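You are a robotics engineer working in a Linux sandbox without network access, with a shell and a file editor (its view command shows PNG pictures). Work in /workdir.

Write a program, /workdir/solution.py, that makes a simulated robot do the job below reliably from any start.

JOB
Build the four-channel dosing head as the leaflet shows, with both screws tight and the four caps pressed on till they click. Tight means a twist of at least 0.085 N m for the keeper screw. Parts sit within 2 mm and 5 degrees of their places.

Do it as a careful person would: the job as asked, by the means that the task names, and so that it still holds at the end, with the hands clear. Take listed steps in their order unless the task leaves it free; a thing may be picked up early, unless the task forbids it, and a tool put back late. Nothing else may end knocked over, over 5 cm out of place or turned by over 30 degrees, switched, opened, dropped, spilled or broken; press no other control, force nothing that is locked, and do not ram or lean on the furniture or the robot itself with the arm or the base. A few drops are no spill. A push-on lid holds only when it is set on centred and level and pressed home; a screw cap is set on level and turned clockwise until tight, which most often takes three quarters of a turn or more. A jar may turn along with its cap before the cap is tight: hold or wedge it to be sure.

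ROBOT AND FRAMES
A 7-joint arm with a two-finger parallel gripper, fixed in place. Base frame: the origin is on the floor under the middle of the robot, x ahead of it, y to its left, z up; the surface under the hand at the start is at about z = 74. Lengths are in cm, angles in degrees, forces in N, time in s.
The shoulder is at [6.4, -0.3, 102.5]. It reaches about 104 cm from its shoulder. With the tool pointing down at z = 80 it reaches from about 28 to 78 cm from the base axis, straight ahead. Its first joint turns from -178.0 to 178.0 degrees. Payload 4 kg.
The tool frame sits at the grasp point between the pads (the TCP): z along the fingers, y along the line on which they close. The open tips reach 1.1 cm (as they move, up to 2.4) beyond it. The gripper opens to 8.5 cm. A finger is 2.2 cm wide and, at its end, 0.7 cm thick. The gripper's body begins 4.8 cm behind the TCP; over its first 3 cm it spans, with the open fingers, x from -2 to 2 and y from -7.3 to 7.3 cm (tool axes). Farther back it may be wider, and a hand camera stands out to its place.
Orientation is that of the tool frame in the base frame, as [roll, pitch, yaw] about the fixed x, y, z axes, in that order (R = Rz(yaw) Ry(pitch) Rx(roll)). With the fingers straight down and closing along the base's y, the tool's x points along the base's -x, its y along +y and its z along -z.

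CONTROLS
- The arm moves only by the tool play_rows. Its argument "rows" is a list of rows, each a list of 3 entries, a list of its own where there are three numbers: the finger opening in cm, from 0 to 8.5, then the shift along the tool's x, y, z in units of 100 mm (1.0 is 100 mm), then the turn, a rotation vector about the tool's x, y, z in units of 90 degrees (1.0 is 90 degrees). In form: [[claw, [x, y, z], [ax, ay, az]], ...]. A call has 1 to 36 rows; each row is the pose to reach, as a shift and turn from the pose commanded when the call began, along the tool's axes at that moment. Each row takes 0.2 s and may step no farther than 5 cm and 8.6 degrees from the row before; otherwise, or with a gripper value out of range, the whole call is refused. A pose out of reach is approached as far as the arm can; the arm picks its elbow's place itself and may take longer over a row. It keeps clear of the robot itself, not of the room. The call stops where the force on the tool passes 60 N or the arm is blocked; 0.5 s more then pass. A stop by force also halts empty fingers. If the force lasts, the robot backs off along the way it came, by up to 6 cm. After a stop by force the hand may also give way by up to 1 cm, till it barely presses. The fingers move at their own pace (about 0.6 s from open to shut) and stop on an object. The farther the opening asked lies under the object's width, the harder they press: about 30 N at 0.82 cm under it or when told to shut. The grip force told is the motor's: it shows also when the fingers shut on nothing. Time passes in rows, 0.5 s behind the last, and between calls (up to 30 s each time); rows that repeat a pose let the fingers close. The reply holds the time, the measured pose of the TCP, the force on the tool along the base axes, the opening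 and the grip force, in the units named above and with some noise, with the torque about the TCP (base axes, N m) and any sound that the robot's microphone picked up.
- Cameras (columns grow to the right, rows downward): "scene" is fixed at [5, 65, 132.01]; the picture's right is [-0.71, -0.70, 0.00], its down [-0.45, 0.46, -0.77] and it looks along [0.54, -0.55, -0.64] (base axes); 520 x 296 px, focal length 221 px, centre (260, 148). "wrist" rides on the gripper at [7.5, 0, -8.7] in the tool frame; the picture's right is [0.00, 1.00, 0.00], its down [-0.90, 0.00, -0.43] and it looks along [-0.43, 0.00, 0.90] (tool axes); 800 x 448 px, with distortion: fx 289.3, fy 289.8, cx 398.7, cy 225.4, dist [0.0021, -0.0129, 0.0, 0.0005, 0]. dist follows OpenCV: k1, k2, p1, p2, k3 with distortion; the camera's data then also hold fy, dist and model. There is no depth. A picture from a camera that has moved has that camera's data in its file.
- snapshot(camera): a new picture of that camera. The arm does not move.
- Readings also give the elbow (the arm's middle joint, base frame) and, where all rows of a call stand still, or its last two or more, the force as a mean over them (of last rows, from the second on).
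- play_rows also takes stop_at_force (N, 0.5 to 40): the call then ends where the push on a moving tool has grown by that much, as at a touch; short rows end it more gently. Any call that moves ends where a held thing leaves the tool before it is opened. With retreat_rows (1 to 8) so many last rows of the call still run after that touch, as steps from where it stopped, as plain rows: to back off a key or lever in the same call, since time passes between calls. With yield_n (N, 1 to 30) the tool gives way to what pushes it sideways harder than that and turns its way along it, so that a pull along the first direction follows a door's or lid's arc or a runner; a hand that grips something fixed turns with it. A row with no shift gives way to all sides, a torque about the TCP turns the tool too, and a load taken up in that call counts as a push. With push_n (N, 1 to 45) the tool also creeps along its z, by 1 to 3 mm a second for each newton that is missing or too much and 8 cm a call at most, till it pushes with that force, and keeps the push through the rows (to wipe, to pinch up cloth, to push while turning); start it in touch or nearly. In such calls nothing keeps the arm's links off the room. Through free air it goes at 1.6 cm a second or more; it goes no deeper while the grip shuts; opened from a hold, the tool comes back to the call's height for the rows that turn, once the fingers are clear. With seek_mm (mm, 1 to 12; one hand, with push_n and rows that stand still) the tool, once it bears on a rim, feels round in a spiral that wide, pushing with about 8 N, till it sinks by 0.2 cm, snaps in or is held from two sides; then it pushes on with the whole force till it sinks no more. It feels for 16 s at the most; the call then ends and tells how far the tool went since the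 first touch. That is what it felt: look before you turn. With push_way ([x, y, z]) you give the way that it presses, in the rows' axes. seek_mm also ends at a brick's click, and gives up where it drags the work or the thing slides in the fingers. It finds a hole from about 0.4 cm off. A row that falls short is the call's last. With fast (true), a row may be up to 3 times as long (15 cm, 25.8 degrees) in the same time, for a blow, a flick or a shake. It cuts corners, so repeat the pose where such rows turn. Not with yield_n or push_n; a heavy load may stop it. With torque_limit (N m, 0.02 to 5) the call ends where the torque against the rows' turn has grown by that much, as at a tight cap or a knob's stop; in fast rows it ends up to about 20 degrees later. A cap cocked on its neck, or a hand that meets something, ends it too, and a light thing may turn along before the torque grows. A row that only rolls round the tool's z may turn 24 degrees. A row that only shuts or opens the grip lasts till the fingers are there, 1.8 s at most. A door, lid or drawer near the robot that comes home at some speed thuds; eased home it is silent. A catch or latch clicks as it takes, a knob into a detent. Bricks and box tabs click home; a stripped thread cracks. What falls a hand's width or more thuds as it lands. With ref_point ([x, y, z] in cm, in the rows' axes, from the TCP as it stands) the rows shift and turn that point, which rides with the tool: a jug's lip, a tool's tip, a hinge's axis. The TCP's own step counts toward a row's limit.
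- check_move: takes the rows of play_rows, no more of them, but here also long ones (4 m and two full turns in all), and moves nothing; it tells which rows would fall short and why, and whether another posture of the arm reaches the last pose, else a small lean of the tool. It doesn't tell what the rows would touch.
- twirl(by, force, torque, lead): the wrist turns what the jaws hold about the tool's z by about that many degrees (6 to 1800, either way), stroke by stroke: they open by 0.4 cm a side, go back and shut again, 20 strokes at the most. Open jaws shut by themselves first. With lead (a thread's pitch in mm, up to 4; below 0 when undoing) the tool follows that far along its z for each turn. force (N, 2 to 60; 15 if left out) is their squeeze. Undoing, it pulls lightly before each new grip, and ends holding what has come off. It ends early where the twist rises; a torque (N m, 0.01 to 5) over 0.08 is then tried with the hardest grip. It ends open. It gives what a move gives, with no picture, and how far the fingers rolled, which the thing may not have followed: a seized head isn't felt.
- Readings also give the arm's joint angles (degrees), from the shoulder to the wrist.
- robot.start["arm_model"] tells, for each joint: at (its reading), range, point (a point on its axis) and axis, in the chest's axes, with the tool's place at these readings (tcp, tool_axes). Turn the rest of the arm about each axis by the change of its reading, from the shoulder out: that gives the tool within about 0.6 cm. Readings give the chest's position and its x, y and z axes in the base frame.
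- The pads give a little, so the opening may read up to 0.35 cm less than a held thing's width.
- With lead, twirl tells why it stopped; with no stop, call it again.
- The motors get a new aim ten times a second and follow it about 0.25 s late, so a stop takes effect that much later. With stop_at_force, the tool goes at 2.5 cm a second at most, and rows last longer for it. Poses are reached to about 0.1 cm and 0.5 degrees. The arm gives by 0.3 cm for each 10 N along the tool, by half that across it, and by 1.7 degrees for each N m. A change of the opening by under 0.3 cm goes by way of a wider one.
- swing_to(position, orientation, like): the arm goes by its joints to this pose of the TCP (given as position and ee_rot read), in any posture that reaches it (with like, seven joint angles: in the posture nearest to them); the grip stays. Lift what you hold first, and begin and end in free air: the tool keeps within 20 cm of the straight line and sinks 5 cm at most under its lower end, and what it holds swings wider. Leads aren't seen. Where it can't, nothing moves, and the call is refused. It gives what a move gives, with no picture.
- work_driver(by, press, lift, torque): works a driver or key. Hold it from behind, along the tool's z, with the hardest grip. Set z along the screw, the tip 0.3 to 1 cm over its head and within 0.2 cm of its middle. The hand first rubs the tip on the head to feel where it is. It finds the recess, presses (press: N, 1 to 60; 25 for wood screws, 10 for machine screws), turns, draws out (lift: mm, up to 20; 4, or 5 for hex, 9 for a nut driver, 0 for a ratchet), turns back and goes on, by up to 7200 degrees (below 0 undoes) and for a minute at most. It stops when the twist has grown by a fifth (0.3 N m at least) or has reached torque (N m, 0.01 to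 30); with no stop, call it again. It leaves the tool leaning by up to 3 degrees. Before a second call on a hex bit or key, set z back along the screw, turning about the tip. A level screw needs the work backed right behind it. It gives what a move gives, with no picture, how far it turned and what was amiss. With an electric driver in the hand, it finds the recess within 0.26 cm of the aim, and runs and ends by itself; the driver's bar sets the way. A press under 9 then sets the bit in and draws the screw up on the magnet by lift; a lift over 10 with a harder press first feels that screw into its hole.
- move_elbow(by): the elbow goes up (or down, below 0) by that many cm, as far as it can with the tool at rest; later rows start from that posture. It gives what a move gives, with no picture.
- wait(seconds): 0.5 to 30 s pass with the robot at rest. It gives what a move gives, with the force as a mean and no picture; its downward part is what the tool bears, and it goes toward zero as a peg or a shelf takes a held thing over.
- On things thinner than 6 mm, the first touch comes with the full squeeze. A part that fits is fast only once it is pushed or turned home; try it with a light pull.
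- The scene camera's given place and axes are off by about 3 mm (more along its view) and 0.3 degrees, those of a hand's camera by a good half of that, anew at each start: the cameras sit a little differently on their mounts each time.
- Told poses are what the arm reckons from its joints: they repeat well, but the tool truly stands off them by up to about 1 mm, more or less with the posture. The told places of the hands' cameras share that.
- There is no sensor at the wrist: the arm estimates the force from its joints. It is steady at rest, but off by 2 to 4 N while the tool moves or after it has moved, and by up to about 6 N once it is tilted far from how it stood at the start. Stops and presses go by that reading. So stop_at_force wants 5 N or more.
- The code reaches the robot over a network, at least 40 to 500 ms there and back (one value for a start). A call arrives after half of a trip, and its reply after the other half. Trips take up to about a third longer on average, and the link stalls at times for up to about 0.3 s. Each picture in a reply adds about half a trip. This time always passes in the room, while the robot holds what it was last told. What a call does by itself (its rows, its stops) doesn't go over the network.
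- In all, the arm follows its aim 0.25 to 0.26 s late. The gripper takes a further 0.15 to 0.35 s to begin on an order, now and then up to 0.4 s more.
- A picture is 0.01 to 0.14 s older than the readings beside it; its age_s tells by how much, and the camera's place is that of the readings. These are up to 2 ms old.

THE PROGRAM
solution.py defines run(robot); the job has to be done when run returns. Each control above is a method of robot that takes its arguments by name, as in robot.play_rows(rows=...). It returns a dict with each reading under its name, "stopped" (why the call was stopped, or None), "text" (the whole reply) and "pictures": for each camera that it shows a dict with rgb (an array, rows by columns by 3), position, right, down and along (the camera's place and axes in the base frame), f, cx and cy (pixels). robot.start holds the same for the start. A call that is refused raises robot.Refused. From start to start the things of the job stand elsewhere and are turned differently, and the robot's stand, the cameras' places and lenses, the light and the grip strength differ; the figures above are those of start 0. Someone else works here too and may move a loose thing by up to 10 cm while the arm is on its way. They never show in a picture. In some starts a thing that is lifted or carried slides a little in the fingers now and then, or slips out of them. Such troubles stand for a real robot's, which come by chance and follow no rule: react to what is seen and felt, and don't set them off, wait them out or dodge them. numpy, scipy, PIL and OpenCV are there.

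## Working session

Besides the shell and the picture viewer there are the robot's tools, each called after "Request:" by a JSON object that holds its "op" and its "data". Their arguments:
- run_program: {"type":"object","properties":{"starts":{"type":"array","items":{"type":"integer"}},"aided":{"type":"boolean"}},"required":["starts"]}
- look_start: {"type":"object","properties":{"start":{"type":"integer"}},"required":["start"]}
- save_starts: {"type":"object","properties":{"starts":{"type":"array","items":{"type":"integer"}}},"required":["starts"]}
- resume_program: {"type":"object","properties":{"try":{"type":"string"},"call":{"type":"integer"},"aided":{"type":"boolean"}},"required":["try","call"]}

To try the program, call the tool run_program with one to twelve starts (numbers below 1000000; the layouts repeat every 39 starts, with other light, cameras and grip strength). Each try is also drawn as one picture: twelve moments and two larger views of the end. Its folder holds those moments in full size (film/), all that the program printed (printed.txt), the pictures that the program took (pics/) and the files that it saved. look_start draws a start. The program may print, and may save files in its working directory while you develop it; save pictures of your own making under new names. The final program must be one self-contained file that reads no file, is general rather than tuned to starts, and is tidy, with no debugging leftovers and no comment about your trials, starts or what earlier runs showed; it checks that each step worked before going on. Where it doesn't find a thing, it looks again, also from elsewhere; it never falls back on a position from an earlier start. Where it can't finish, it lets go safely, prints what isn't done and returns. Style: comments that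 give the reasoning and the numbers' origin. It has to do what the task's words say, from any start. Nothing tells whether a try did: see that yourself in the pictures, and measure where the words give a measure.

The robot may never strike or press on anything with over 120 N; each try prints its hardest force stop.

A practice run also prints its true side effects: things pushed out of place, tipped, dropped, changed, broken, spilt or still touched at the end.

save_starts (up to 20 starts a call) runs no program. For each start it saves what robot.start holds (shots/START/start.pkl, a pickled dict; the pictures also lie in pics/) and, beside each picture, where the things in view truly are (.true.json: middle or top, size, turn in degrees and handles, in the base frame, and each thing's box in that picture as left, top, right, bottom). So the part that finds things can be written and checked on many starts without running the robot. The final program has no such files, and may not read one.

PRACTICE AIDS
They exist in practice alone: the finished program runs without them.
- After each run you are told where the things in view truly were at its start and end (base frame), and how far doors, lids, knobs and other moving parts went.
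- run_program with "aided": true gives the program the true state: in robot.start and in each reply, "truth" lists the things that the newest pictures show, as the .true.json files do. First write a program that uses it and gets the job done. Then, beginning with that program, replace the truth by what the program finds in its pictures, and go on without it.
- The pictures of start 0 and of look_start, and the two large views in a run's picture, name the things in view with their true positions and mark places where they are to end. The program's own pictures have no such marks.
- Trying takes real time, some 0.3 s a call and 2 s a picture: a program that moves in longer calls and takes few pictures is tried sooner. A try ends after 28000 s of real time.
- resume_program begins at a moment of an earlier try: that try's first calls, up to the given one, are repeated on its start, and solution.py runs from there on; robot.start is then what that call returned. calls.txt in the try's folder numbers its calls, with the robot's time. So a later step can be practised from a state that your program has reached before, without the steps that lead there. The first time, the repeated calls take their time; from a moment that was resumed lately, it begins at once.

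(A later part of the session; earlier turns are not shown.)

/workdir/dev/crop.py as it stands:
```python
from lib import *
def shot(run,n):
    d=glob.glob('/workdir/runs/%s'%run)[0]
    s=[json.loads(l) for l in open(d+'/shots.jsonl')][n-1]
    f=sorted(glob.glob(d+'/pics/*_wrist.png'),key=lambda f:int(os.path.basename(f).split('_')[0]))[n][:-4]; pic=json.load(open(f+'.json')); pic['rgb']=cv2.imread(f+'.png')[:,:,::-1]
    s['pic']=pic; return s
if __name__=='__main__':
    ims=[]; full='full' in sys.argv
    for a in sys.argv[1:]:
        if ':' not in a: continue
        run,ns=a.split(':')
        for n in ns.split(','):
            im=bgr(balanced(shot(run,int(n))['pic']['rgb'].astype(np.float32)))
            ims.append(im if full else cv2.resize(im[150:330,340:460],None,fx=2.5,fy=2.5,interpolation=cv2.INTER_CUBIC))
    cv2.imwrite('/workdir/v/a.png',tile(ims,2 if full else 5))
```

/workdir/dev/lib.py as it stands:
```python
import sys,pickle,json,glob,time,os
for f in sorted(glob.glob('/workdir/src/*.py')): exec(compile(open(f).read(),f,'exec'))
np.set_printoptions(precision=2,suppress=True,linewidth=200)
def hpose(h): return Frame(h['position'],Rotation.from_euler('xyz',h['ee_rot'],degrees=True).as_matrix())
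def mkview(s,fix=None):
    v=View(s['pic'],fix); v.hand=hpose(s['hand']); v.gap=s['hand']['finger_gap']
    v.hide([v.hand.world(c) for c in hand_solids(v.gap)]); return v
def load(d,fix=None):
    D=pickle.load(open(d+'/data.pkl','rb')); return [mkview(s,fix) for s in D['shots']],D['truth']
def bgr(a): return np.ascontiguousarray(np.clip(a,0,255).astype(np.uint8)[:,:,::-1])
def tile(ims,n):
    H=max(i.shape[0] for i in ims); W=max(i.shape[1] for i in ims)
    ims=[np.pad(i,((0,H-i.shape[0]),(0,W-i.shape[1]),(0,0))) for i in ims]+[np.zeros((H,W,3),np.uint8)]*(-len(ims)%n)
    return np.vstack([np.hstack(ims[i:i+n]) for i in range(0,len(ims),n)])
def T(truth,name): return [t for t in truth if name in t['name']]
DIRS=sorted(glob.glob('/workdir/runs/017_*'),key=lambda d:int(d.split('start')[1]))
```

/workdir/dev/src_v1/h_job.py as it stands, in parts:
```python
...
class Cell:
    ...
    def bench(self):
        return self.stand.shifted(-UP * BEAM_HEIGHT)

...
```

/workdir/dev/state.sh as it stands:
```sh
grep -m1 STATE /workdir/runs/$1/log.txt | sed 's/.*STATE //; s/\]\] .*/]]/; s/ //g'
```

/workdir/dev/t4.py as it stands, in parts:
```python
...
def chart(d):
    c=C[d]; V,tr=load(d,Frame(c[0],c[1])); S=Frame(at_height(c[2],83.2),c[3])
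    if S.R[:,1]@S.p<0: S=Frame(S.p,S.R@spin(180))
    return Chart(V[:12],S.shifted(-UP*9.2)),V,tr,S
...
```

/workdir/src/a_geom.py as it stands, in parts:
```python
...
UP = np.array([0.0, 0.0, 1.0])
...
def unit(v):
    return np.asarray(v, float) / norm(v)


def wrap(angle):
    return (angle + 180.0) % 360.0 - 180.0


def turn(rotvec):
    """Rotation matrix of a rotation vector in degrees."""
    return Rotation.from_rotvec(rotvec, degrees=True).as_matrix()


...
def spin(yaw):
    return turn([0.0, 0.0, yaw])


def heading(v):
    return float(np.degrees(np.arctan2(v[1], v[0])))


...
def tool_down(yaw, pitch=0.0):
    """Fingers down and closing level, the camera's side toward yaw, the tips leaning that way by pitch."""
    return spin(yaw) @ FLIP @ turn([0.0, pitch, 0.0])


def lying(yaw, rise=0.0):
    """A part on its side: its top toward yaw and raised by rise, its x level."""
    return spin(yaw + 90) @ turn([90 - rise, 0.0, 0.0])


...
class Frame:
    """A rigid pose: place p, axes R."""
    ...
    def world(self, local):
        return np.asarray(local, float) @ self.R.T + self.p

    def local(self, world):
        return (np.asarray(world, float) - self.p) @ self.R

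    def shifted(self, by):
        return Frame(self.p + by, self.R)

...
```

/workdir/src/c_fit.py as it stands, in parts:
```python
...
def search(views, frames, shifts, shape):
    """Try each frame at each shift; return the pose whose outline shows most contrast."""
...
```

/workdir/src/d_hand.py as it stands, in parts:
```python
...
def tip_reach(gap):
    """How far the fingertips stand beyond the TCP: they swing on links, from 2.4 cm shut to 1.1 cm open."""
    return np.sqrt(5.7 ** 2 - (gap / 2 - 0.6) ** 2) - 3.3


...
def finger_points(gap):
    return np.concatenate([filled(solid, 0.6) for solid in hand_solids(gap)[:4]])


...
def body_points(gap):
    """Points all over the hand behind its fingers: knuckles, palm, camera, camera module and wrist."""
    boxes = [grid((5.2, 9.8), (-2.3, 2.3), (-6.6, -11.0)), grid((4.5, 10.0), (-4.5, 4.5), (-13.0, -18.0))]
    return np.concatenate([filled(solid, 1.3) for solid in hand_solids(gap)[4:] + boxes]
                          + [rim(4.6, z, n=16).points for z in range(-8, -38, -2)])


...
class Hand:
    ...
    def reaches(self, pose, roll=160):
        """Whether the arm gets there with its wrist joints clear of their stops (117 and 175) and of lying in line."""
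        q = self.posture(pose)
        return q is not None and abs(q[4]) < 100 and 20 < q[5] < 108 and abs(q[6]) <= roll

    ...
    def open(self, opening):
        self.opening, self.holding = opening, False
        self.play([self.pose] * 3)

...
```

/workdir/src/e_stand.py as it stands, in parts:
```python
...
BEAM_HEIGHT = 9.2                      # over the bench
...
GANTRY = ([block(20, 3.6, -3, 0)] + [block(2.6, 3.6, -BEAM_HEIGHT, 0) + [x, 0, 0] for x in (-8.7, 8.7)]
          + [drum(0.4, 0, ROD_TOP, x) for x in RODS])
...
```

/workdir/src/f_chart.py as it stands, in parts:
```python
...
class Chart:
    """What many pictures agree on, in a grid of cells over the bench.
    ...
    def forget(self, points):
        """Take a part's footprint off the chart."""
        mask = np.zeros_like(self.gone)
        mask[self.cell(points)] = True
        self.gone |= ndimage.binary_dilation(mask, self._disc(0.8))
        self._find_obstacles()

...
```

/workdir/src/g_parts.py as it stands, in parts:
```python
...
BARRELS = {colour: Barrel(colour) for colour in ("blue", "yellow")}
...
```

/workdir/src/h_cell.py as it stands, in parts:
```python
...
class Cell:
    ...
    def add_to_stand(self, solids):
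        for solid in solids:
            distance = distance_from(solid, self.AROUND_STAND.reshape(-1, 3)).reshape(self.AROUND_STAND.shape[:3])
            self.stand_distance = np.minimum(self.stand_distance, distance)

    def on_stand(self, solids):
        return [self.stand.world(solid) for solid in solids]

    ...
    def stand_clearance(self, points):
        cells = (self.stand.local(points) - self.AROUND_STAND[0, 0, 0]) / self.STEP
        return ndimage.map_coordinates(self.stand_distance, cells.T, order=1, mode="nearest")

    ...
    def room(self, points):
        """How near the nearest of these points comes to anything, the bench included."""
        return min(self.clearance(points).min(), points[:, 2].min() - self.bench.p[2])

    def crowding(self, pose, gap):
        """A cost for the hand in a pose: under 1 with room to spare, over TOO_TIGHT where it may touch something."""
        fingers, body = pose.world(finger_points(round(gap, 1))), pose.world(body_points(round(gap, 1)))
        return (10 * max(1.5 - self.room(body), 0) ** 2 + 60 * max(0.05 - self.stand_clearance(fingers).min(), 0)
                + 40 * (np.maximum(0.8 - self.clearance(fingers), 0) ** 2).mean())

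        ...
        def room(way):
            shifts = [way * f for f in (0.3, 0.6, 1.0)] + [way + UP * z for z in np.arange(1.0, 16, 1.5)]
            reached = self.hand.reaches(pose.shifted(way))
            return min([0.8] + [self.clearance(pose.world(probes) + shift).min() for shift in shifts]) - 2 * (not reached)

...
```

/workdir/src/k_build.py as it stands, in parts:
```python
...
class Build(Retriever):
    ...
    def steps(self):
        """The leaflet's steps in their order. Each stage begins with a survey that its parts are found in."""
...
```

```bash
cd /workdir/dev; python crop.py 023_start19:22,23,27 023_start15:22,23 023_start2:22,23 023_start16:22,23 023_start13:23,99,100 023_start2:110,111 023_start8:60
```

```text
(no output)
```

View /workdir/v/a.png

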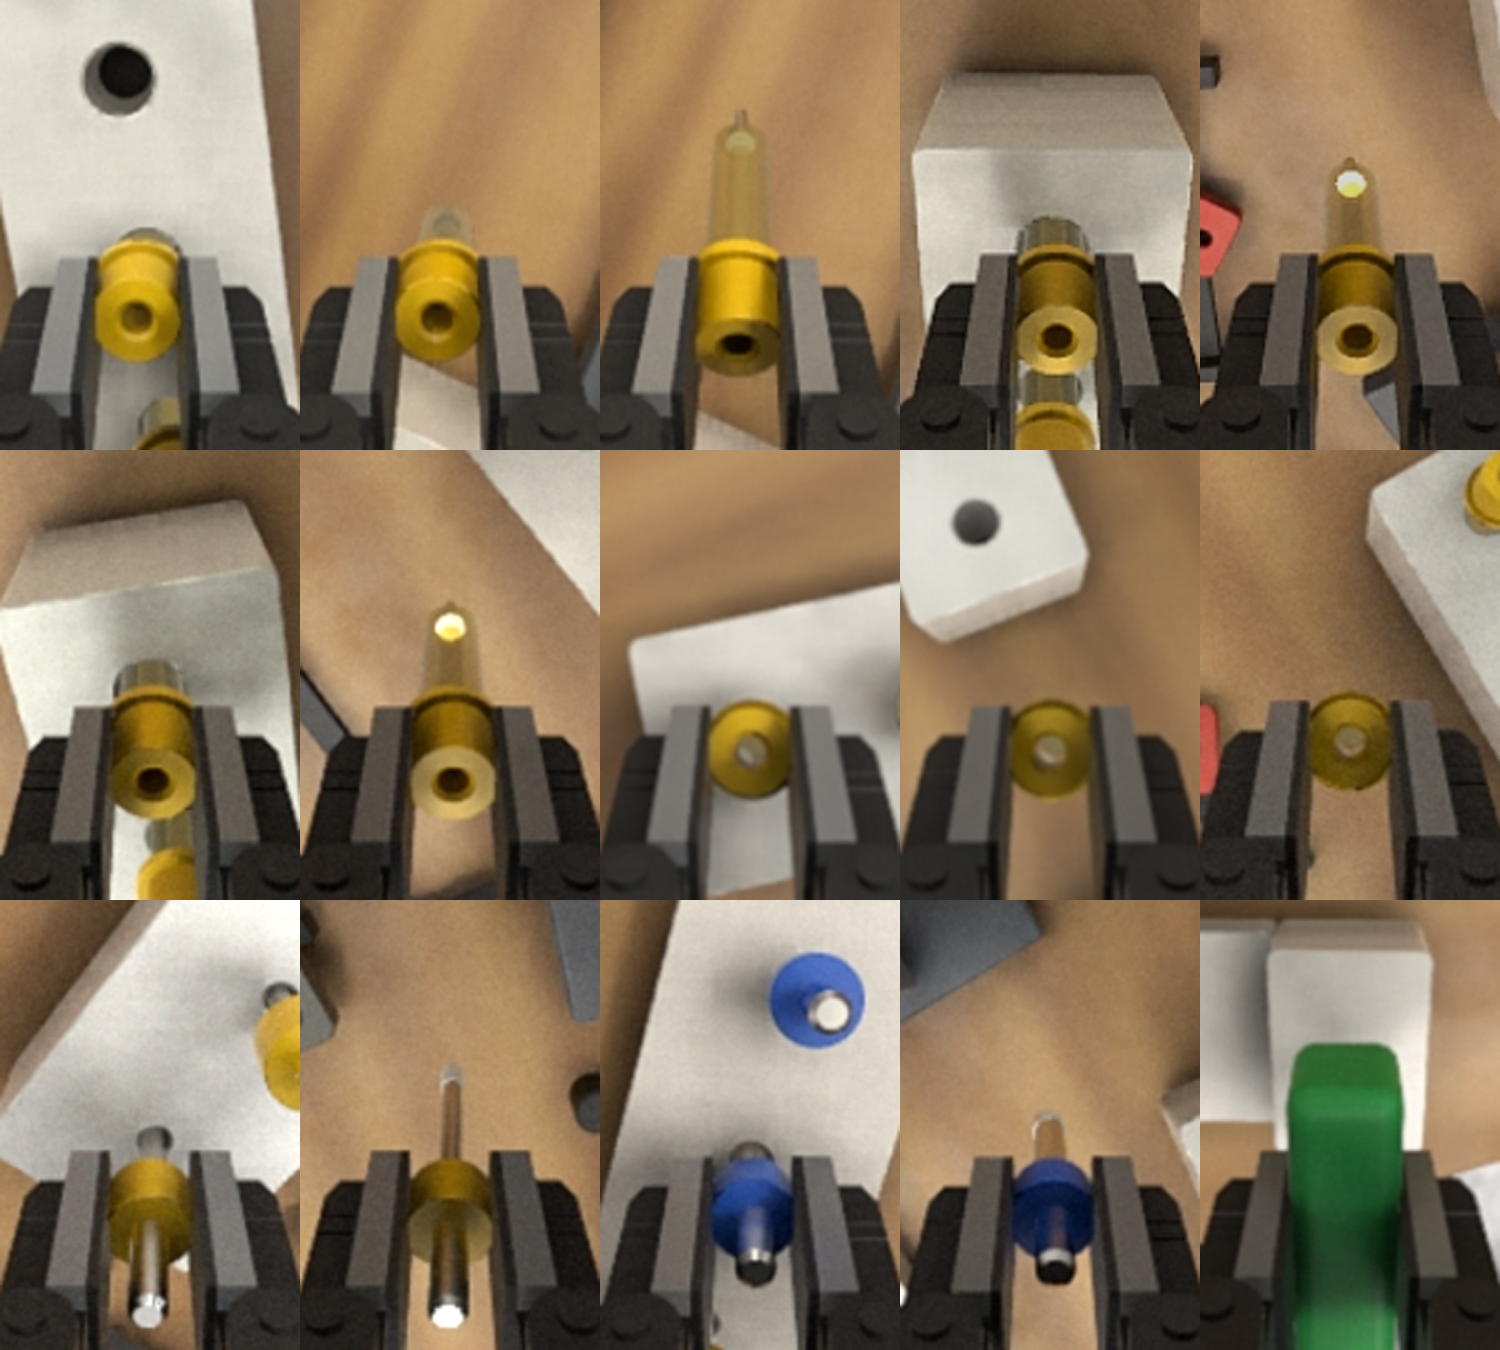

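```bash
cd /workdir/dev; sh state.sh 023_start13 | cut -c1-90; python crop.py 023_start13:102,103 023_start19:37,38 023_start7:106,107 full
```

```text
[[63.60488643308756,5.074286664917815,83.1916705188693],-90.07719770610369,[-0.05483726837
```

View /workdir/v/a.png

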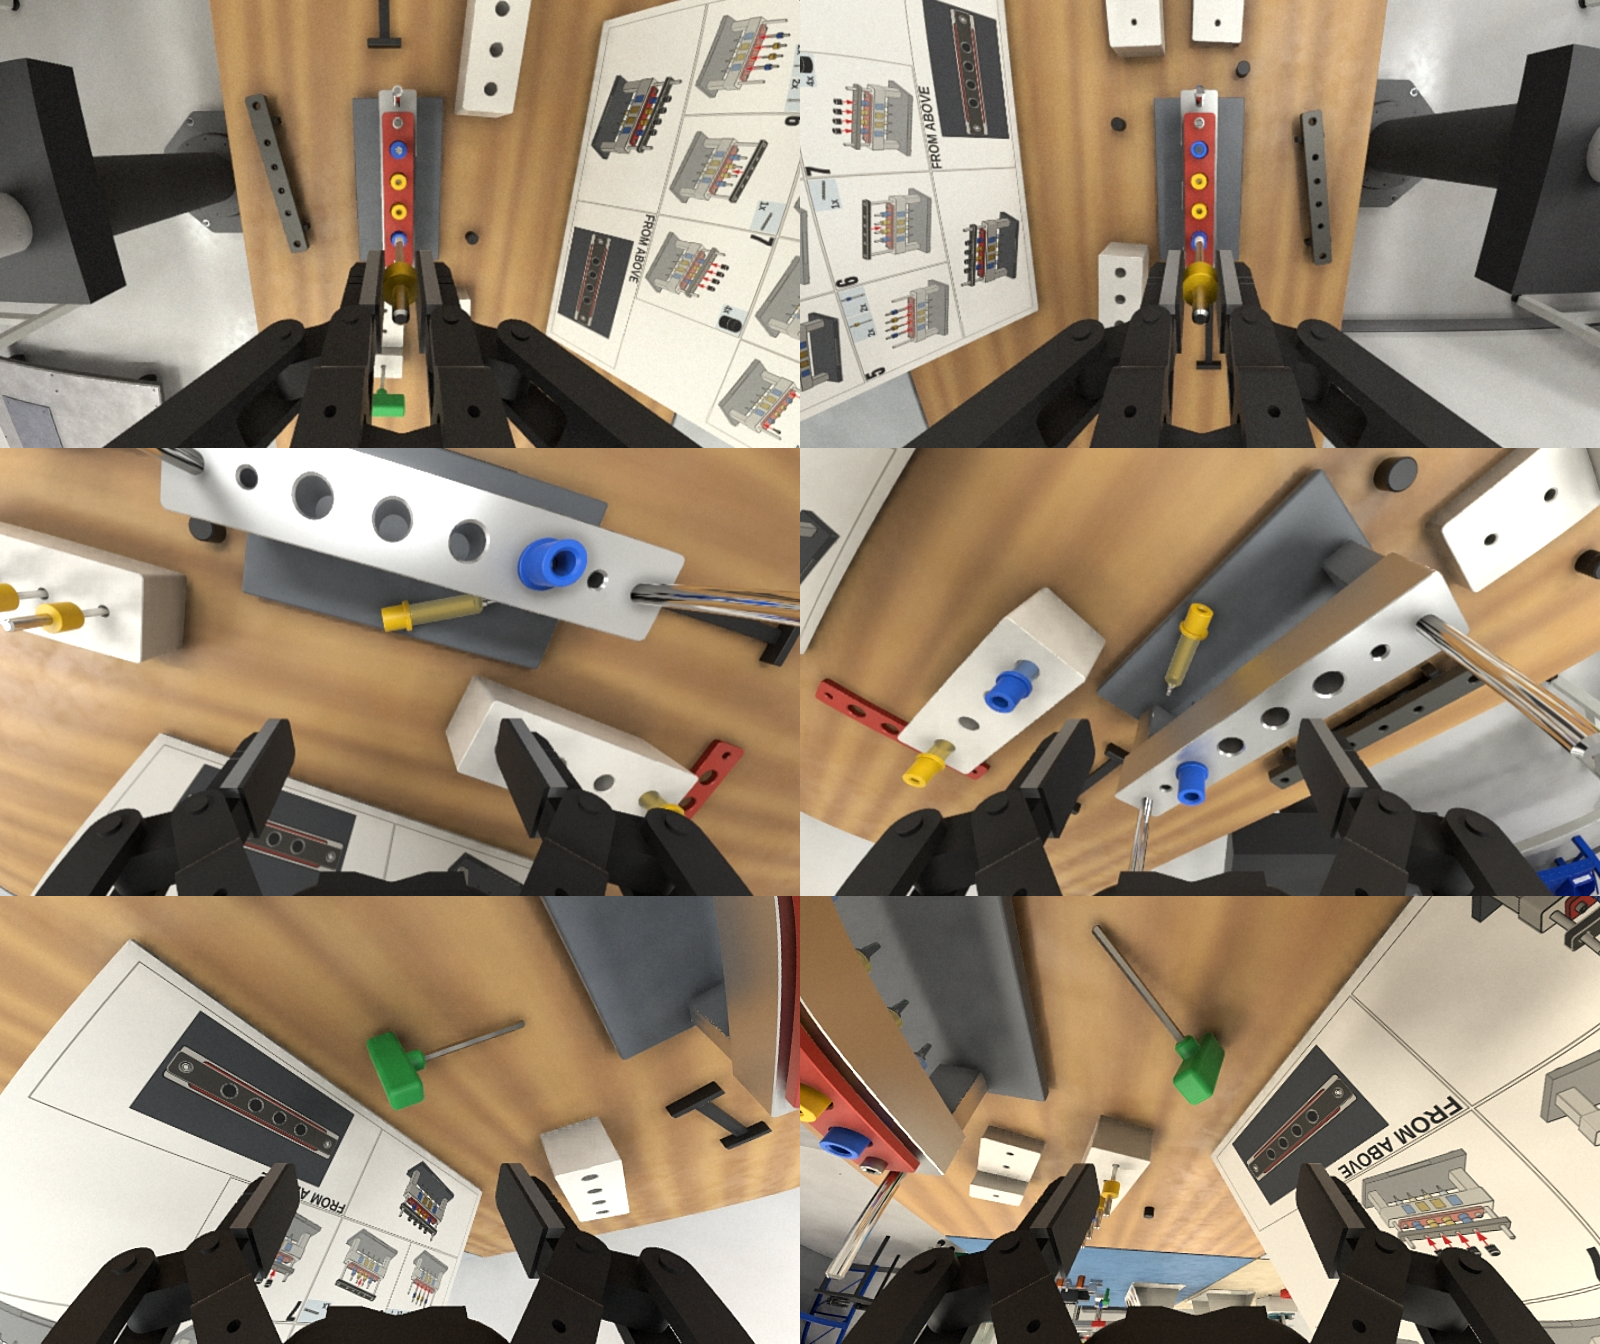

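```bash
cd /workdir; sed -n '/ 233 c93/,/== mount yellow barrel 1.5/p' runs/023_start7/log.txt | cut -c1-150 | head -16; echo; sed -n '/1496 c414/,/1557 c431/p' runs/023_start13/log.txt | cut -c1-150; echo;  sed -n '/1438 c363/,/1540 c398/p' runs/023_start15/log.txt | cut -c1-150; for d in 2 8 13 15 21 ; do echo start $d; grep -E " head | drive [-6]" runs/023_start$d/log.txt | sed 's/the bit has found no recess/MISS/; s/the twist has grown/TIGHT/; s/  */ /g' | cut -d' ' -f2,4- | cut -c1-120 | head -22; done
```

```text
 233 c93  p34  examined 0.77 3 [44.11 47.44 75.06] [ 0.89 -0.45  0.06]
 233 c93  p34       TRUE-est [-0.04 -0.17 -0.02] top 76.2 tilt 87 vs 86.4 
 233 c93  p34  snatch 0.4 (153.44910832861245, array([22.09, 44.21,  0.  ])) 1.44 [-0.   -0.   -0.85] [ 2.04 -1.02  1.95] [ 31.  80.   0.  34. -40.  9
 257 c98  p34  snatched 1.49 [-2.0, -1.0, 0.2]
 260 c101 p35       TRUE-est [ 0.18  0.08 -0.09] top 77.9 tilt 87 vs 86.3 
 260 c101 p35  yaw 210 0.48
 270 c104 p36  whole 0.61
 270 c104 p36  inspected 0.62 [ 0.08  0.02 -0.05] [-0.   0.2  0. ]
 270 c104 p36       TRUE-est [-0.19  0.01 -0.05] top 87.7 tilt 2 vs 0.3 
 292 c109 p36  down 0.05 True
 305 c113 p36  pressed 0.02 [0.1, -1.2, 2.4] False 
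 307 c115 p37       TRUE-est [-0.13 -0.11 -0.12] top 84.9 tilt 0 vs 0.0 
 307 c115 p37  == mount yellow barrel 1.5

1496 c414 p124 examined 0.68 3 [51.31 21.67 75.  ] [-0.72  0.69  0.08]
1496 c414 p124      TRUE-est [ 0.12  0.08 -0.22] top 75.9 tilt 85 vs 85.4 
1496 c414 p124 snatch 0.0 (-43.89910928437749, array([-36.33, -37.76,   0.  ])) 1.5 [-0.   -0.   -1.15] [-1.71  1.65  1.83] [  55.   58.    0.  100.  
1516 c418 p124 snatched 1.48 [0.5, -1.1, 4.4]
1519 c421 p125      TRUE-est [ 0.1   0.04 -0.28] top 77.5 tilt 85 vs 85.5 
1519 c421 p125 yaw 205 0.36
1524 c423 p126 whole 0.76
1524 c423 p126 inspected 1.0 [ 0.56 -0.09  0.01] [-0.2  1.7  0. ]
1524 c423 p126      TRUE-est [ 0.35 -0.11 -0.1 ] top 94.3 tilt 1 vs 1.5 BIG
1543 c427 p126 down -0.07 True
1557 c431 p126 pressed -0.75 [-1.1, -1.2, 1.7] False BIG

1438 c363 p111 examined 0.66 3 [51.24 43.28 75.  ] [-0.89  0.45 -0.03]
1438 c363 p111      TRUE-est [ 0.05 -0.01 -0.26] top 75.8 tilt 90 vs 91.7 
1438 c363 p111 snatch 5.87 (-26.988437984304422, array([-21.2 , -41.63,   0.  ])) 6.0 [-0. -0. -2.] [-1.95  0.99  2.06] [  64.   64.    0.   73.   57.
1462 c367 p111 snatched 5.99 [-2.7, -1.2, 6.3]
1466 c370 p112      TRUE-est [ 0.04  0.1  -0.51] top 77.2 tilt 90 vs 91.5 BIG
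1466 c370 p112 yaw 25 0.01
1475 c372 p113 whole 0.64
1475 c372 p113 inspected 0.66 [ 0.07 -0.49 -0.13] [-2.3 -1.   0.9]
1475 c372 p113      TRUE-est [ 0.21 -0.06  0.08] top 90.6 tilt 2 vs 2.4 
1490 c377 p113 down 2.91 True
1496 c378 p113    > play_rows the tool went since the first touch: [0.07, -0.32, -2.99] / stopped in row 3: it sank and bears again, or is held from t
1496 c378 p113 seek -0.08
1497 c379 p113 down -0.08 False
1540 c398 p121 leads [([52.8, 4.3, 84.6], 0.91), ([54.4, 8.8, 83.6], 0.85), ([55.3, 8.0, 89.6], 0.56)] 0
start 2
606 p62 head 1.0 [6.91 0.05 2. ] tip [ 0.19 0.05 11.17]
674 p62 drive 6.9 MISS 0.0 0.0 [7.37 0.23 1.74] [-2.5 -0.74 0. ] [-46. 54. -84. 86. 56. 88. 74.]
689 p65 head 1.0 [6.91 0.07 2. ] tip [ 0.2 0.08 11.16]
758 p65 drive 6.9 None 61.0 61.0 [6.99 0.1 2.37] [-1.89 -2.25 0. ] [ 30. 34. 61. 91. -31. 70. -174.]
775 p68 head 1.0 [6.88 0.06 1.98] tip [ 0.22 0.1 11.14]
844 p68 drive 6.9 None 371.0 432.0 [6.8 0.14 2.05] [-1.21 -1.88 0. ] [ 21. 30. 45. 90. -22. 67. -175.]
862 p71 head 1.0 [-6.89 0.05 2. ] tip [ 0.21 0.05 11.2 ]
929 p71 drive -6.9 MISS 0.0 0.0 [-6.19 0.01 1.69] [-2.4 -1.05 0. ] [-18. 34. -44. 87. 27. 70. 100.]
944 p74 head 1.0 [-6.9 0.04 2. ] tip [ 0.25 0.07 11.21]
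c261 drive -6.9 MISS 0.0 0.0 [-6.87 0.27 1.7 ] [-2.56 0.44 0. ] [-18. 36. -48. 84. 30. 74. 74.]
c268 head 1.0 [-6.9 0.03 2. ] tip [ 0.26 0.04 11.2 ]
c272 drive -6.9 None 381.0 381.0 [-6.95 0.04 2.09] [-0.42 -2.06 0. ] [ 43. 33. 56. 90. -29. 70. -174.]
c280 head 1.0 [-6.93 0.06 1.89] tip [ 0.23 0.13 11.23]
c282 drive -6.9 None 271.0 652.0 [-7.08 0.23 1.74] [-0.13 -1.71 0. ] [ 42. 33. 54. 90. -28. 70. -174.]
c284 drive -6.9 TIGHT 697.0 1349.0 [-7.24 0.01 0.86] [ 2.14 -0.87 0. ] [ -8. 29. -24. 88. 10. 64. -124.]
c291 head 1.0 [-6.91 -0.05 1.21] tip [ 0.25 0.09 11.22]
c294 drive -6.9 None -190.0 -190.0 [-7.11 0.15 1.49] [ 1.11 -2.46 0. ] [-30. 43. -68. 88. 41. 74. 162.]
c302 head 1.0 [6.89 0.09 1.88] tip [ 0.31 0.07 11.2 ]
c304 drive 6.9 None 371.0 371.0 [6.78 0.16 1.88] [-1.25 -2.18 0. ] [ 22. 30. 46. 90. -23. 67. -175.]
c312 head 1.0 [6.88 0.11 1.78] tip [ 0.28 0.08 11.28]
c314 drive 6.9 TIGHT 296.0 667.0 [ 6.78 -0.16 0.85] [1.3 1.8 0. ] [-40. 40. -55. 84. 32. 75. -46.]
c321 head 1.0 [-6.9 0.02 1.5 ] tip [ 0.32 0.07 11.31]
start 8
526 p62 head 1.0 [ 6.89 -0.01 2. ] tip [ 0.14 -0.01 11.15]
589 p62 drive 6.9 None 443.0 443.0 [ 6.96 -0.07 2.21] [ 0.28 -0.76 0. ] [ 46. 34. 7. 73. -4. 72. -169.]
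604 p65 head 1.0 [-6.92 -0.03 2. ] tip [ 0.22 -0.1 11.15]
669 p65 drive -6.9 None 371.0 371.0 [-6.77 0.1 2.12] [ 2.35 -0.64 0. ] [ 52. 35. -6. 73. 3. 70. -173.]
685 p68 head 1.0 [-6.92 -0.02 1.9 ] tip [ 0.18 -0.1 11.17]
744 p68 drive -6.9 None 221.0 592.0 [-6.82 0.11 1.9 ] [ 2.34 -0.89 0. ] [ 53. 35. -5. 73. 2. 70. -174.]
759 p71 head 1.0 [-6.9 0.01 1.84] tip [ 0.23 -0.08 11.16]
816 p71 drive -6.9 None 633.0 1225.0 [-6.85 0.1 1.74] [ 2.19 -0.72 0. ] [ 56. 35. 1. 73. -1. 70. -166.]
831 p74 head 1.0 [-6.92 0.02 1.66] tip [ 0.19 -0.09 11.2 ]
885 p74 drive -6.9 TIGHT 309.0 1534.0 [-6.62 -0.06 0.75] [-1.2 -1.38 0. ] [ 33. 48. -54. 69. 39. 81. 47.]
898 p77 head 1.0 [-6.92 -0.13 1.1 ] tip [ 0.17 -0.11 11.18]
935 p77 drive -6.9 None -199.0 -199.0 [-6.6 -0.32 1.25] [-2.3 -0.2 0. ] [ 75. 41. 35. 69. -21. 78. 58.]
947 p80 head 1.0 [ 6.89 -0.04 1.88] tip [ 0.2 -0.11 11.13]
c271 drive 6.9 None 593.0 593.0 [7. 0.13 1.8 ] [ 1.69 -1.24 0. ] [ 44. 34. 3. 76. -2. 69. -166.]
c278 head 1.0 [6.89 0. 1.71] tip [ 0.23 -0.08 11.16]
c281 drive 6.9 None 443.0 1036.0 [ 7.11 -0.05 1.8 ] [ 1.01 -1.12 0. ] [ 45. 34. 6. 75. -3. 70. -170.]
c283 drive 6.9 TIGHT 170.0 1206.0 [6.73 0.08 0.82] [1.51 1.05 0. ] [ 25. 39. -30. 73. 18. 72. -88.]
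c290 head 1.0 [-6.92 -0.05 1.5 ] tip [ 0.26 -0.08 11.12]
c292 drive -6.9 TIGHT 81.0 81.0 [-6.92 0.3 0.88] [ 2.2 -0.28 0. ] [ 61. 36. 10. 74. -7. 69. -141.]
c299 head 1.0 [ 6.89 -0.15 1.17] tip [ 0.28 -0.06 11.08]
c302 drive 6.9 TIGHT 5.0 5.0 [ 6.84 -0.08 0.89] [-0.38 1.78 0. ] [ 36. 38. -11. 71. 6. 73. -24.]
start 13
528 p62 head 1.0 [6.91 0.09 2. ] tip [ 0.17 -0. 10.99]
591 p62 drive 6.9 None 61.0 61.0 [ 7.01 -0.01 2.07] [ 0.32 -1.06 0. ] [ -10. 40. -15. 65. 10. 75. -173.]
628 p63 drive 6.9 None 438.0 499.0 [ 6.91 -0.24 1.68] [ 0.53 -0.29 0. ] [ -5. 40. -6. 65. 3. 75. -128.]
642 p66 head 1.0 [-6.89 -0.02 2. ] tip [ 0.16 -0.06 10.85]
717 p66 drive -6.9 None 251.0 251.0 [-6.75 -0.07 2.07] [-0.28 -0.43 0. ] [ 10. 42. -4. 61. 3. 77. -148.]
772 p67 drive -6.9 None 796.0 1047.0 [-6.8 -0.19 2.16] [ 0.7 -0.49 0. ] [ 13. 41. 4. 62. -3. 77. -155.]
822 p68 drive -6.9 TIGHT 871.0 1918.0 [-6.86 -0. 1.08] [ 1. -0.47 0. ] [ 12. 42. 1. 63. -2. 75. -131.]
837 p69 drive -6.9 None -199.0 -199.0 [-6.87 -0.15 1.14] [-0.69 -0.23 0. ] [ -6. 48. -42. 61. 31. 81. 62.]
850 p72 head 1.0 [6.91 0.09 1.86] tip [ 0.17 -0.05 10.87]
925 p72 drive 6.9 None 281.0 281.0 [ 7.03 -0.12 1.78] [ 0.1 -0.39 0. ] [ -7. 40. -10. 64. 6. 75. -168.]
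981 p73 drive 6.9 TIGHT 620.0 901.0 [6.89 0.02 1.07] [0.35 0.41 0. ] [-17. 45. -33. 64. 23. 78. -31.]
993 p76 head 1.0 [-6.91 0.01 1.5 ] tip [ 0.18 -0.04 10.92]
c252 drive -6.9 TIGHT 20.0 20.0 [-6.86 -0.02 1.02] [ 0.99 -0.38 0. ] [ 10. 42. -3. 63. 1. 75. -74.]
c259 head 1.0 [6.9 0.08 1.42] tip [ 0.16 -0.02 10.86]
c263 drive 6.9 TIGHT 5.0 5.0 [6.93 0.04 1.08] [0.88 0.47 0. ] [ -6. 41. -8. 64. 4. 76. -26.]
start 15
702 p75 head 1.0 [6.91 0.01 2. ] tip [ 0.17 0.07 11.24]
770 p75 drive 6.9 MISS 0.0 0.0 [ 7.01 -0.24 1.65] [-1.2 -0.16 0. ] [ 0. 60. -90. 81. 61. 96. 81.]
787 p78 head 1.0 [6.92 0.02 2. ] tip [ 0.15 -0.1 11.53]
853 p78 drive 6.9 MISS 0.0 0.0 [7.31 0.3 2.33] [ 0.63 -0.43 0. ] [ 4. 40. -57. 81. 34. 76. -74.]
868 p81 head 1.0 [6.91 0.03 2. ] tip [ 0.19 -0.08 12.2 ]
934 p81 drive 6.9 MISS 0.0 0.0 [ 7.18 -0.7 1.6 ] [-0.87 -0.47 0. ] [ -0. 56. -86. 81. 57. 93. 84.]
950 p84 head 1.0 [6.92 0.05 2. ] tip [ 0.26 -0.06 12.56]
c284 drive 6.9 MISS 0.0 0.0 [6.9 0.38 1.52] [0.9 0.1 0. ] [ 8. 37. -48. 81. 27. 74. -45.]
c292 head 1.0 [6.89 0.05 2. ] tip [ 0.22 -0.07 12.55]
c294 drive 6.9 None 140.0 140.0 [ 7.02 -0.14 1.63] [-1.03 -0.38 0. ] [ 66. 36. 52. 82. -27. 76. -174.]
c296 drive 6.9 None 358.0 498.0 [ 6.9 -0.23 1.33] [0.57 0.83 0. ] [ 18. 32. -29. 81. 15. 71. -89.]
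c303 head 1.0 [-6.88 0.01 2. ] tip [ 0.2 -0.11 12.55]
c307 drive -6.9 MISS 0.0 0.0 [-6.6 -0.02 2.12] [-1.14 -1.79 0. ] [ 30. 34. -40. 80. 24. 74. 83.]
c314 head 1.0 [-6.91 0.01 2. ] tip [ 0.1 -0.1 12.99]
c317 drive -6.9 None 341.0 341.0 [-6.64 -0.16 2.03] [ 0.62 -1.05 0. ] [ 78. 31. 42. 84. -21. 72. -174.]
c431 head 1.0 [-6.89 0.04 1.91] tip [-0.07 -0.03 10.99]
c434 drive -6.9 None 301.0 301.0 [-6.72 -0.09 1.89] [-1.08 -0.07 0. ] [ 80. 35. 46. 84. -25. 73. -174.]
c436 drive -6.9 TIGHT 640.0 941.0 [-6.78 -0.05 1.39] [-0.69 -0.8 0. ] [ 47. 30. -10. 84. 6. 67. -147.]
c438 drive -6.9 None -198.0 -198.0 [-6.78 -0.14 1.5 ] [0.09 0.05 0. ] [ 21. 41. -57. 83. 35. 75. 38.]
c445 head 1.0 [6.89 0.07 1.86] tip [ 0.09 -0.1 10.99]
c447 drive 6.9 TIGHT 291.0 291.0 [ 7.17 -0.08 1.41] [-0.06 -0.41 0. ] [ 24. 31. -19. 84. 11. 67. -129.]
c454 head 1.0 [-6.88 0.06 1.8 ] tip [ 0.07 -0.12 10.99]
start 21
594 p63 head 1.0 [6.86 0.1 2. ] tip [ 0.09 0.02 11.11]
654 p63 drive 6.9 MISS 0.0 0.0 [7.16 0.24 1.72] [-1.66 -1.27 0. ] [ -51. 63. -102. 96. 64. 98. 95.]
672 p66 head 1.0 [6.85 0.1 2. ] tip [ 0.11 -0.07 11.1 ]
743 p66 drive 6.9 MISS 0.0 0.0 [7.04 0.31 1.7 ] [-1.69 -0.26 0. ] [-47. 36. -63. 95. 35. 71. 81.]
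759 p69 head 1.0 [6.86 0.12 2. ] tip [ 0.06 -0.06 11.16]
824 p69 drive 6.9 None 381.0 381.0 [ 6.92 -0.11 1.91] [-0.49 -0.4 0. ] [ 33. 30. 63. 98. -29. 69. -175.]
839 p70 drive 6.9 None 117.0 498.0 [ 6.75 -0.22 1.47] [0.41 0.69 0. ] [-47. 34. -59. 95. 30. 70. -43.]
854 p73 head 1.0 [-6.96 0.04 2. ] tip [ 0.06 -0.08 11.2 ]
923 p73 drive -6.9 MISS 0.0 0.0 [-6.37 0.01 1.65] [-1.23 0.42 0. ] [-21. 29. -45. 94. 23. 67. 64.]
938 p76 head 1.0 [-6.96 0.05 2. ] tip [ 0.09 -0.14 11.08]
999 p76 drive -6.9 None 302.0 302.0 [-6.89 0.13 1.82] [ 0.77 -1.62 0. ] [ -9. 22. -24. 98. 10. 60. -146.]
c258 drive -6.9 None 743.0 1045.0 [-6.89 0.14 1.66] [ 0.54 -0.89 0. ] [ -8. 23. -23. 97. 10. 61. -151.]
c260 drive -6.9 None 432.0 1477.0 [-6.87 0.14 1.56] [ 0.8 -0.41 0. ] [ -19. 26. -39. 96. 18. 64. -149.]
c262 drive -6.9 TIGHT 64.0 1541.0 [-7.08 -0.07 0.9 ] [0.5 0.76 0. ] [-28. 34. -57. 95. 30. 68. -64.]
c264 drive -6.9 None -199.0 -199.0 [-6.78 0.13 1.04] [-0.04 -0.61 0. ] [-34. 60. -97. 96. 60. 93. 122.]
c272 head 1.0 [6.88 0.15 1.86] tip [ 0.14 -0.1 11.15]
c274 drive 6.9 None 706.0 706.0 [7.05 0.02 1.62] [-0.83 -0.69 0. ] [ 30. 28. 57. 99. -25. 66. -175.]
c276 drive 6.9 TIGHT 94.0 800.0 [6.83 0.15 0.88] [ 0.78 -0.26 0. ] [ -37. 27. -40. 96. 19. 63. -102.]
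c283 head 1.0 [-6.94 0.06 1.5 ] tip [ 0.15 -0.05 11.12]
c287 drive -6.9 TIGHT 28.0 28.0 [-6.97 -0.04 0.94] [-0.24 1.11 0. ] [ 6. 23. -4. 96. 2. 63. -51.]
c294 head 1.0 [6.83 0.03 1.23] tip [ 0.17 -0.1 11.18]
c298 drive 6.9 TIGHT 5.0 5.0 [6.85 0.04 0.84] [0.9 0.41 0. ] [-10. 22. -1. 97. -1. 62. -31.]
```

```bash
cd /workdir; python - <<'E'
import re,glob,numpy as np
np.set_printoptions(precision=2,suppress=True)
for d in sorted(glob.glob('runs/023_*')):
    L=open(d+'/log.txt').read().split('\n'); kind=None; out={}
    for i,l in enumerate(L):
        if '== ' in l: kind=l.split('== ')[1].split()[-2] if 'mount' in l else 'driver'
        if ' inspected ' in l and 'TRUE-est' in L[i+1]:
            e=np.array(re.search(r'\[(.*?)\]',L[i+1]).group(1).split(),float)
            out.setdefault((kind,'whole' in L[i-1]),[]).append(e)
    print(d[5:],[(k[1],len(v),np.mean(v,0),np.std(v,0)) for k,v in out.items() if k[0]=='driver'])
    print('    pick',[re.search(r'\[(.*?)\]',L[i+3]).group(0) for i,l in enumerate(L) if '== driver' in l], [l.split('None')[0][-30:] if 'None' in l else 'seen' for l in L if 'gripped 1.8' in l or 'gripped 1.79' in l][:1])
# insertion statistics
import collections
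C=collections.defaultdict(list)
for d in sorted(glob.glob('runs/023_*')):
    for blk in open(d+'/log.txt').read().split('== ')[1:]:
        if blk.startswith('mount'):
            k=blk.split('\n')[0].split()[-2]; C[k].append((blk.count(' seek '),blk.count(' yaw ')))
for k,v in C.items(): print(k,collections.Counter(v))
E
```

```text
023_start10 [(True, 6, array([ 0.15, -0.08,  0.09]), array([0.02, 0.04, 0.05]))]
    pick ['[ 0.13 -0.13 -0.05]'] ['gripped 1.81 [0.03 0.   0.2 ] ']
023_start13 [(False, 6, array([-0.04, -0.05, -0.04]), array([0.03, 0.03, 0.03]))]
    pick ['[ 0.06 -0.06 -0.  ]'] ['seen']
023_start15 [(True, 8, array([ 0.17, -0.04,  0.2 ]), array([0.04, 0.04, 0.06])), (False, 5, array([ 0.01,  0.01, -0.28]), array([0.02, 0.03, 0.11]))]
    pick ['[ 0.18 -0.04 -0.  ]'] ['pped 1.81 [-0.05 -0.    0.12] ']
023_start16 [(False, 7, array([-0.06, -0.09, -0.03]), array([0.03, 0.01, 0.06]))]
    pick ['[ 0.04 -0.11 -0.03]'] ['seen']
023_start18 [(True, 6, array([0.17, 0.08, 0.11]), array([0.04, 0.03, 0.02]))]
    pick ['[ 0.11  0.07 -0.08]'] ['ipped 1.8 [-0.01 -0.    0.11] ']
023_start19 []
    pick [] []
023_start2 [(True, 13, array([0.17, 0.08, 0.13]), array([0.03, 0.03, 0.04]))]
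    pick ['[ 0.15  0.03 -0.05]'] ['gripped 1.81 [0.05 0.   0.19] ']
023_start21 [(True, 9, array([ 0.05, -0.04,  0.14]), array([0.03, 0.04, 0.04]))]
    pick ['[ 0.04 -0.03 -0.04]'] ['ipped 1.8 [-0.03  0.    0.1 ] ']
023_start7 [(True, 7, array([0.09, 0.15, 0.04]), array([0.05, 0.03, 0.04]))]
    pick ['[ 0.11  0.24 -0.08]'] ['pped 1.81 [ 0.01 -0.    0.14] ']
023_start8 [(True, 9, array([ 0.17, -0.04,  0.09]), array([0.04, 0.03, 0.04]))]
    pick ['[ 0.19  0.01 -0.06]'] ['ipped 1.8 [-0.02 -0.    0.21] ']
barrel Counter({(0, 1): 31, (1, 1): 5, (4, 3): 1, (0, 0): 1, (0, 2): 1})
plate Counter({(0, 1): 6, (1, 1): 2, (0, 2): 1})
screw Counter({(0, 1): 16, (1, 1): 2})
plunger Counter({(0, 1): 22, (1, 1): 7, (2, 4): 1})
bar Counter({(0, 1): 5, (1, 2): 1, (1, 1): 1})
cap Counter({(0, 1): 18, (1, 1): 10})
```

```bash
cd /workdir/dev; cat > off.py <<'E'
from crop import *
def dbg(*a): print('   ',*a)
def truth(*a,**k): pass
def alltruth(*a): pass
import lib; lib.dbg=dbg; lib.truth=truth; lib.alltruth=alltruth
class Fake:
    Refused=KeyError
    start={'chest position':np.array([0,0,102.49]),'arm_model':{'point':[[6.0,0,0]]},'position':[40,20,110],'ee_rot':[180,0,0],'finger_gap':8.5,'joint angles':[0]*7}
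def state(run,last,upto):
    """Build as at the survey whose last picture is last, with the steps before upto mounted."""
    st=eval(os.popen('sh state.sh '+run).read())
    b=Build(Fake); b.stand=Frame(st[0],spin(st[1])); b.bench=b.stand.shifted(-UP*BEAM_HEIGHT); b.hand.fix=Frame(st[2],turn(st[3]))
    for w,f in b.steps():
        if w==upto: break
        if getattr(f,'func',None)==b.mount:
            kind,x=f.args; solids=[s+[x,0,kind.seat] for s in kind.solids]; b.mounted+=solids; b.add_to_stand(solids)
    b.view=lambda n: mkview(shot(run,n),b.hand.fix)
    b.chart=Chart([b.view(n) for n in range(last-7,last+1)],b.bench,b.on_stand(GANTRY+b.mounted))
    return b
E
cat > t12.py <<'E'
from off import *
b=state('023_start19',36,'barrel 2'); kind=BARRELS['yellow']; ax=unit([.94,-.35,.04]); part=Frame([56.1,26.26,76.68],lying(heading(ax),3))
print(b.bench.local(part.p),b.bench.R.T@ax); b.chart.forget(part.world(kind.points))
rows=[]
for depth,yaw,pitch in itertools.product((0.7,3,5.2),range(0,360,15),(-24,-12,0,10,20,30,40,55)):
    R=tool_down(heading(ax)+yaw,pitch); skew=np.degrees(np.arcsin(min(abs(R[:,1]@ax),1)))
    if skew>62: continue
    w=1.44/np.cos(np.radians(skew))+2.2*np.tan(np.radians(skew))
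    pose=Frame(part.world(-UP*depth)-R[:,2]*(tip_reach(w)-0.5),R)
    body=pose.world(body_points(round(w+1.2,1))); fg=pose.world(finger_points(round(w+1.2,1)))
    rows.append((round(b.room(body),2),round(b.stand_clearance(body).min(),2),round(b.stand_clearance(fg).min(),2),b.hand.reaches(pose),depth,round(wrap(heading(R[:,0])-b.stand.yaw)),pitch,round(skew),round(w,1),round(b.crowding(pose,w+1.2),1)))
for r in sorted(rows,reverse=True)[:14]: print(r)
print()
for r in sorted([r for r in rows if r[3]],reverse=True)[:10]: print(r)
E
python t12.py | sed 's/np.float[0-9]*//g; s/np.//g'
```

```text
[1.03 4.68 2.69] [0.91 0.41 0.04]
((1.74), (1.74), (0.12), False, 0.7, -110, 40, 45, (4.2), (0.2))
((1.2), (1.2), (0.72), True, 0.7, 85, -12, 60, (6.7), (0.9))
((1.17), (1.98), (0.58), False, 0.7, -95, 20, 60, (6.7), (1.1))
((1.11), (1.11), (0.24), False, 0.7, -110, 30, 45, (4.2), (1.6))
((0.99), (0.99), (0.76), False, 0.7, -95, 10, 60, (6.7), (2.6))
((0.95), (2.22), (0.51), True, 0.7, 85, -24, 60, (6.7), (3.1))
((0.72), (0.72), (0.33), True, 0.7, 70, -24, 45, (4.2), (6.1))
((0.61), (2.59), (0.41), False, 0.7, -95, 30, 60, (6.7), (8.0))
((0.46), (0.46), (0.39), False, 0.7, -110, 20, 45, (4.2), (10.8))
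((0.45), (0.45), (0.06), False, 0.7, -125, 40, 30, (2.9), (11.2))
((0.38), (0.42), (0.06), True, 5.2, 85, -24, 60, (6.7), (13.2))
((0.37), (1.04), (0.46), False, 3, -95, 20, 60, (6.7), (13.0))
((0.37), (0.37), (-0.08), False, 0.7, -140, 55, 15, (2.1), (21.4))
((0.25), (0.25), (0.6), True, 3, 85, -12, 60, (6.7), (15.7))

((1.2), (1.2), (0.72), True, 0.7, 85, -12, 60, (6.7), (0.9))
((0.95), (2.22), (0.51), True, 0.7, 85, -24, 60, (6.7), (3.1))
((0.72), (0.72), (0.33), True, 0.7, 70, -24, 45, (4.2), (6.1))
((0.38), (0.42), (0.06), True, 5.2, 85, -24, 60, (6.7), (13.2))
((0.25), (0.25), (0.6), True, 3, 85, -12, 60, (6.7), (15.7))
((0.24), (1.28), (0.39), True, 3, 85, -24, 60, (6.7), (16.1))
((-0.06), (-0.06), (0.53), True, 0.7, 70, -12, 45, (4.2), (24.4))
((-0.08), (-0.08), (0.95), True, 0.7, 85, 0, 60, (6.7), (25.0))
((-0.23), (-0.23), (0.21), True, 3, 70, -24, 45, (4.2), (30.3))
((-0.33), (-0.33), (0.26), True, 0.7, 55, -24, 30, (2.9), (33.8))
```

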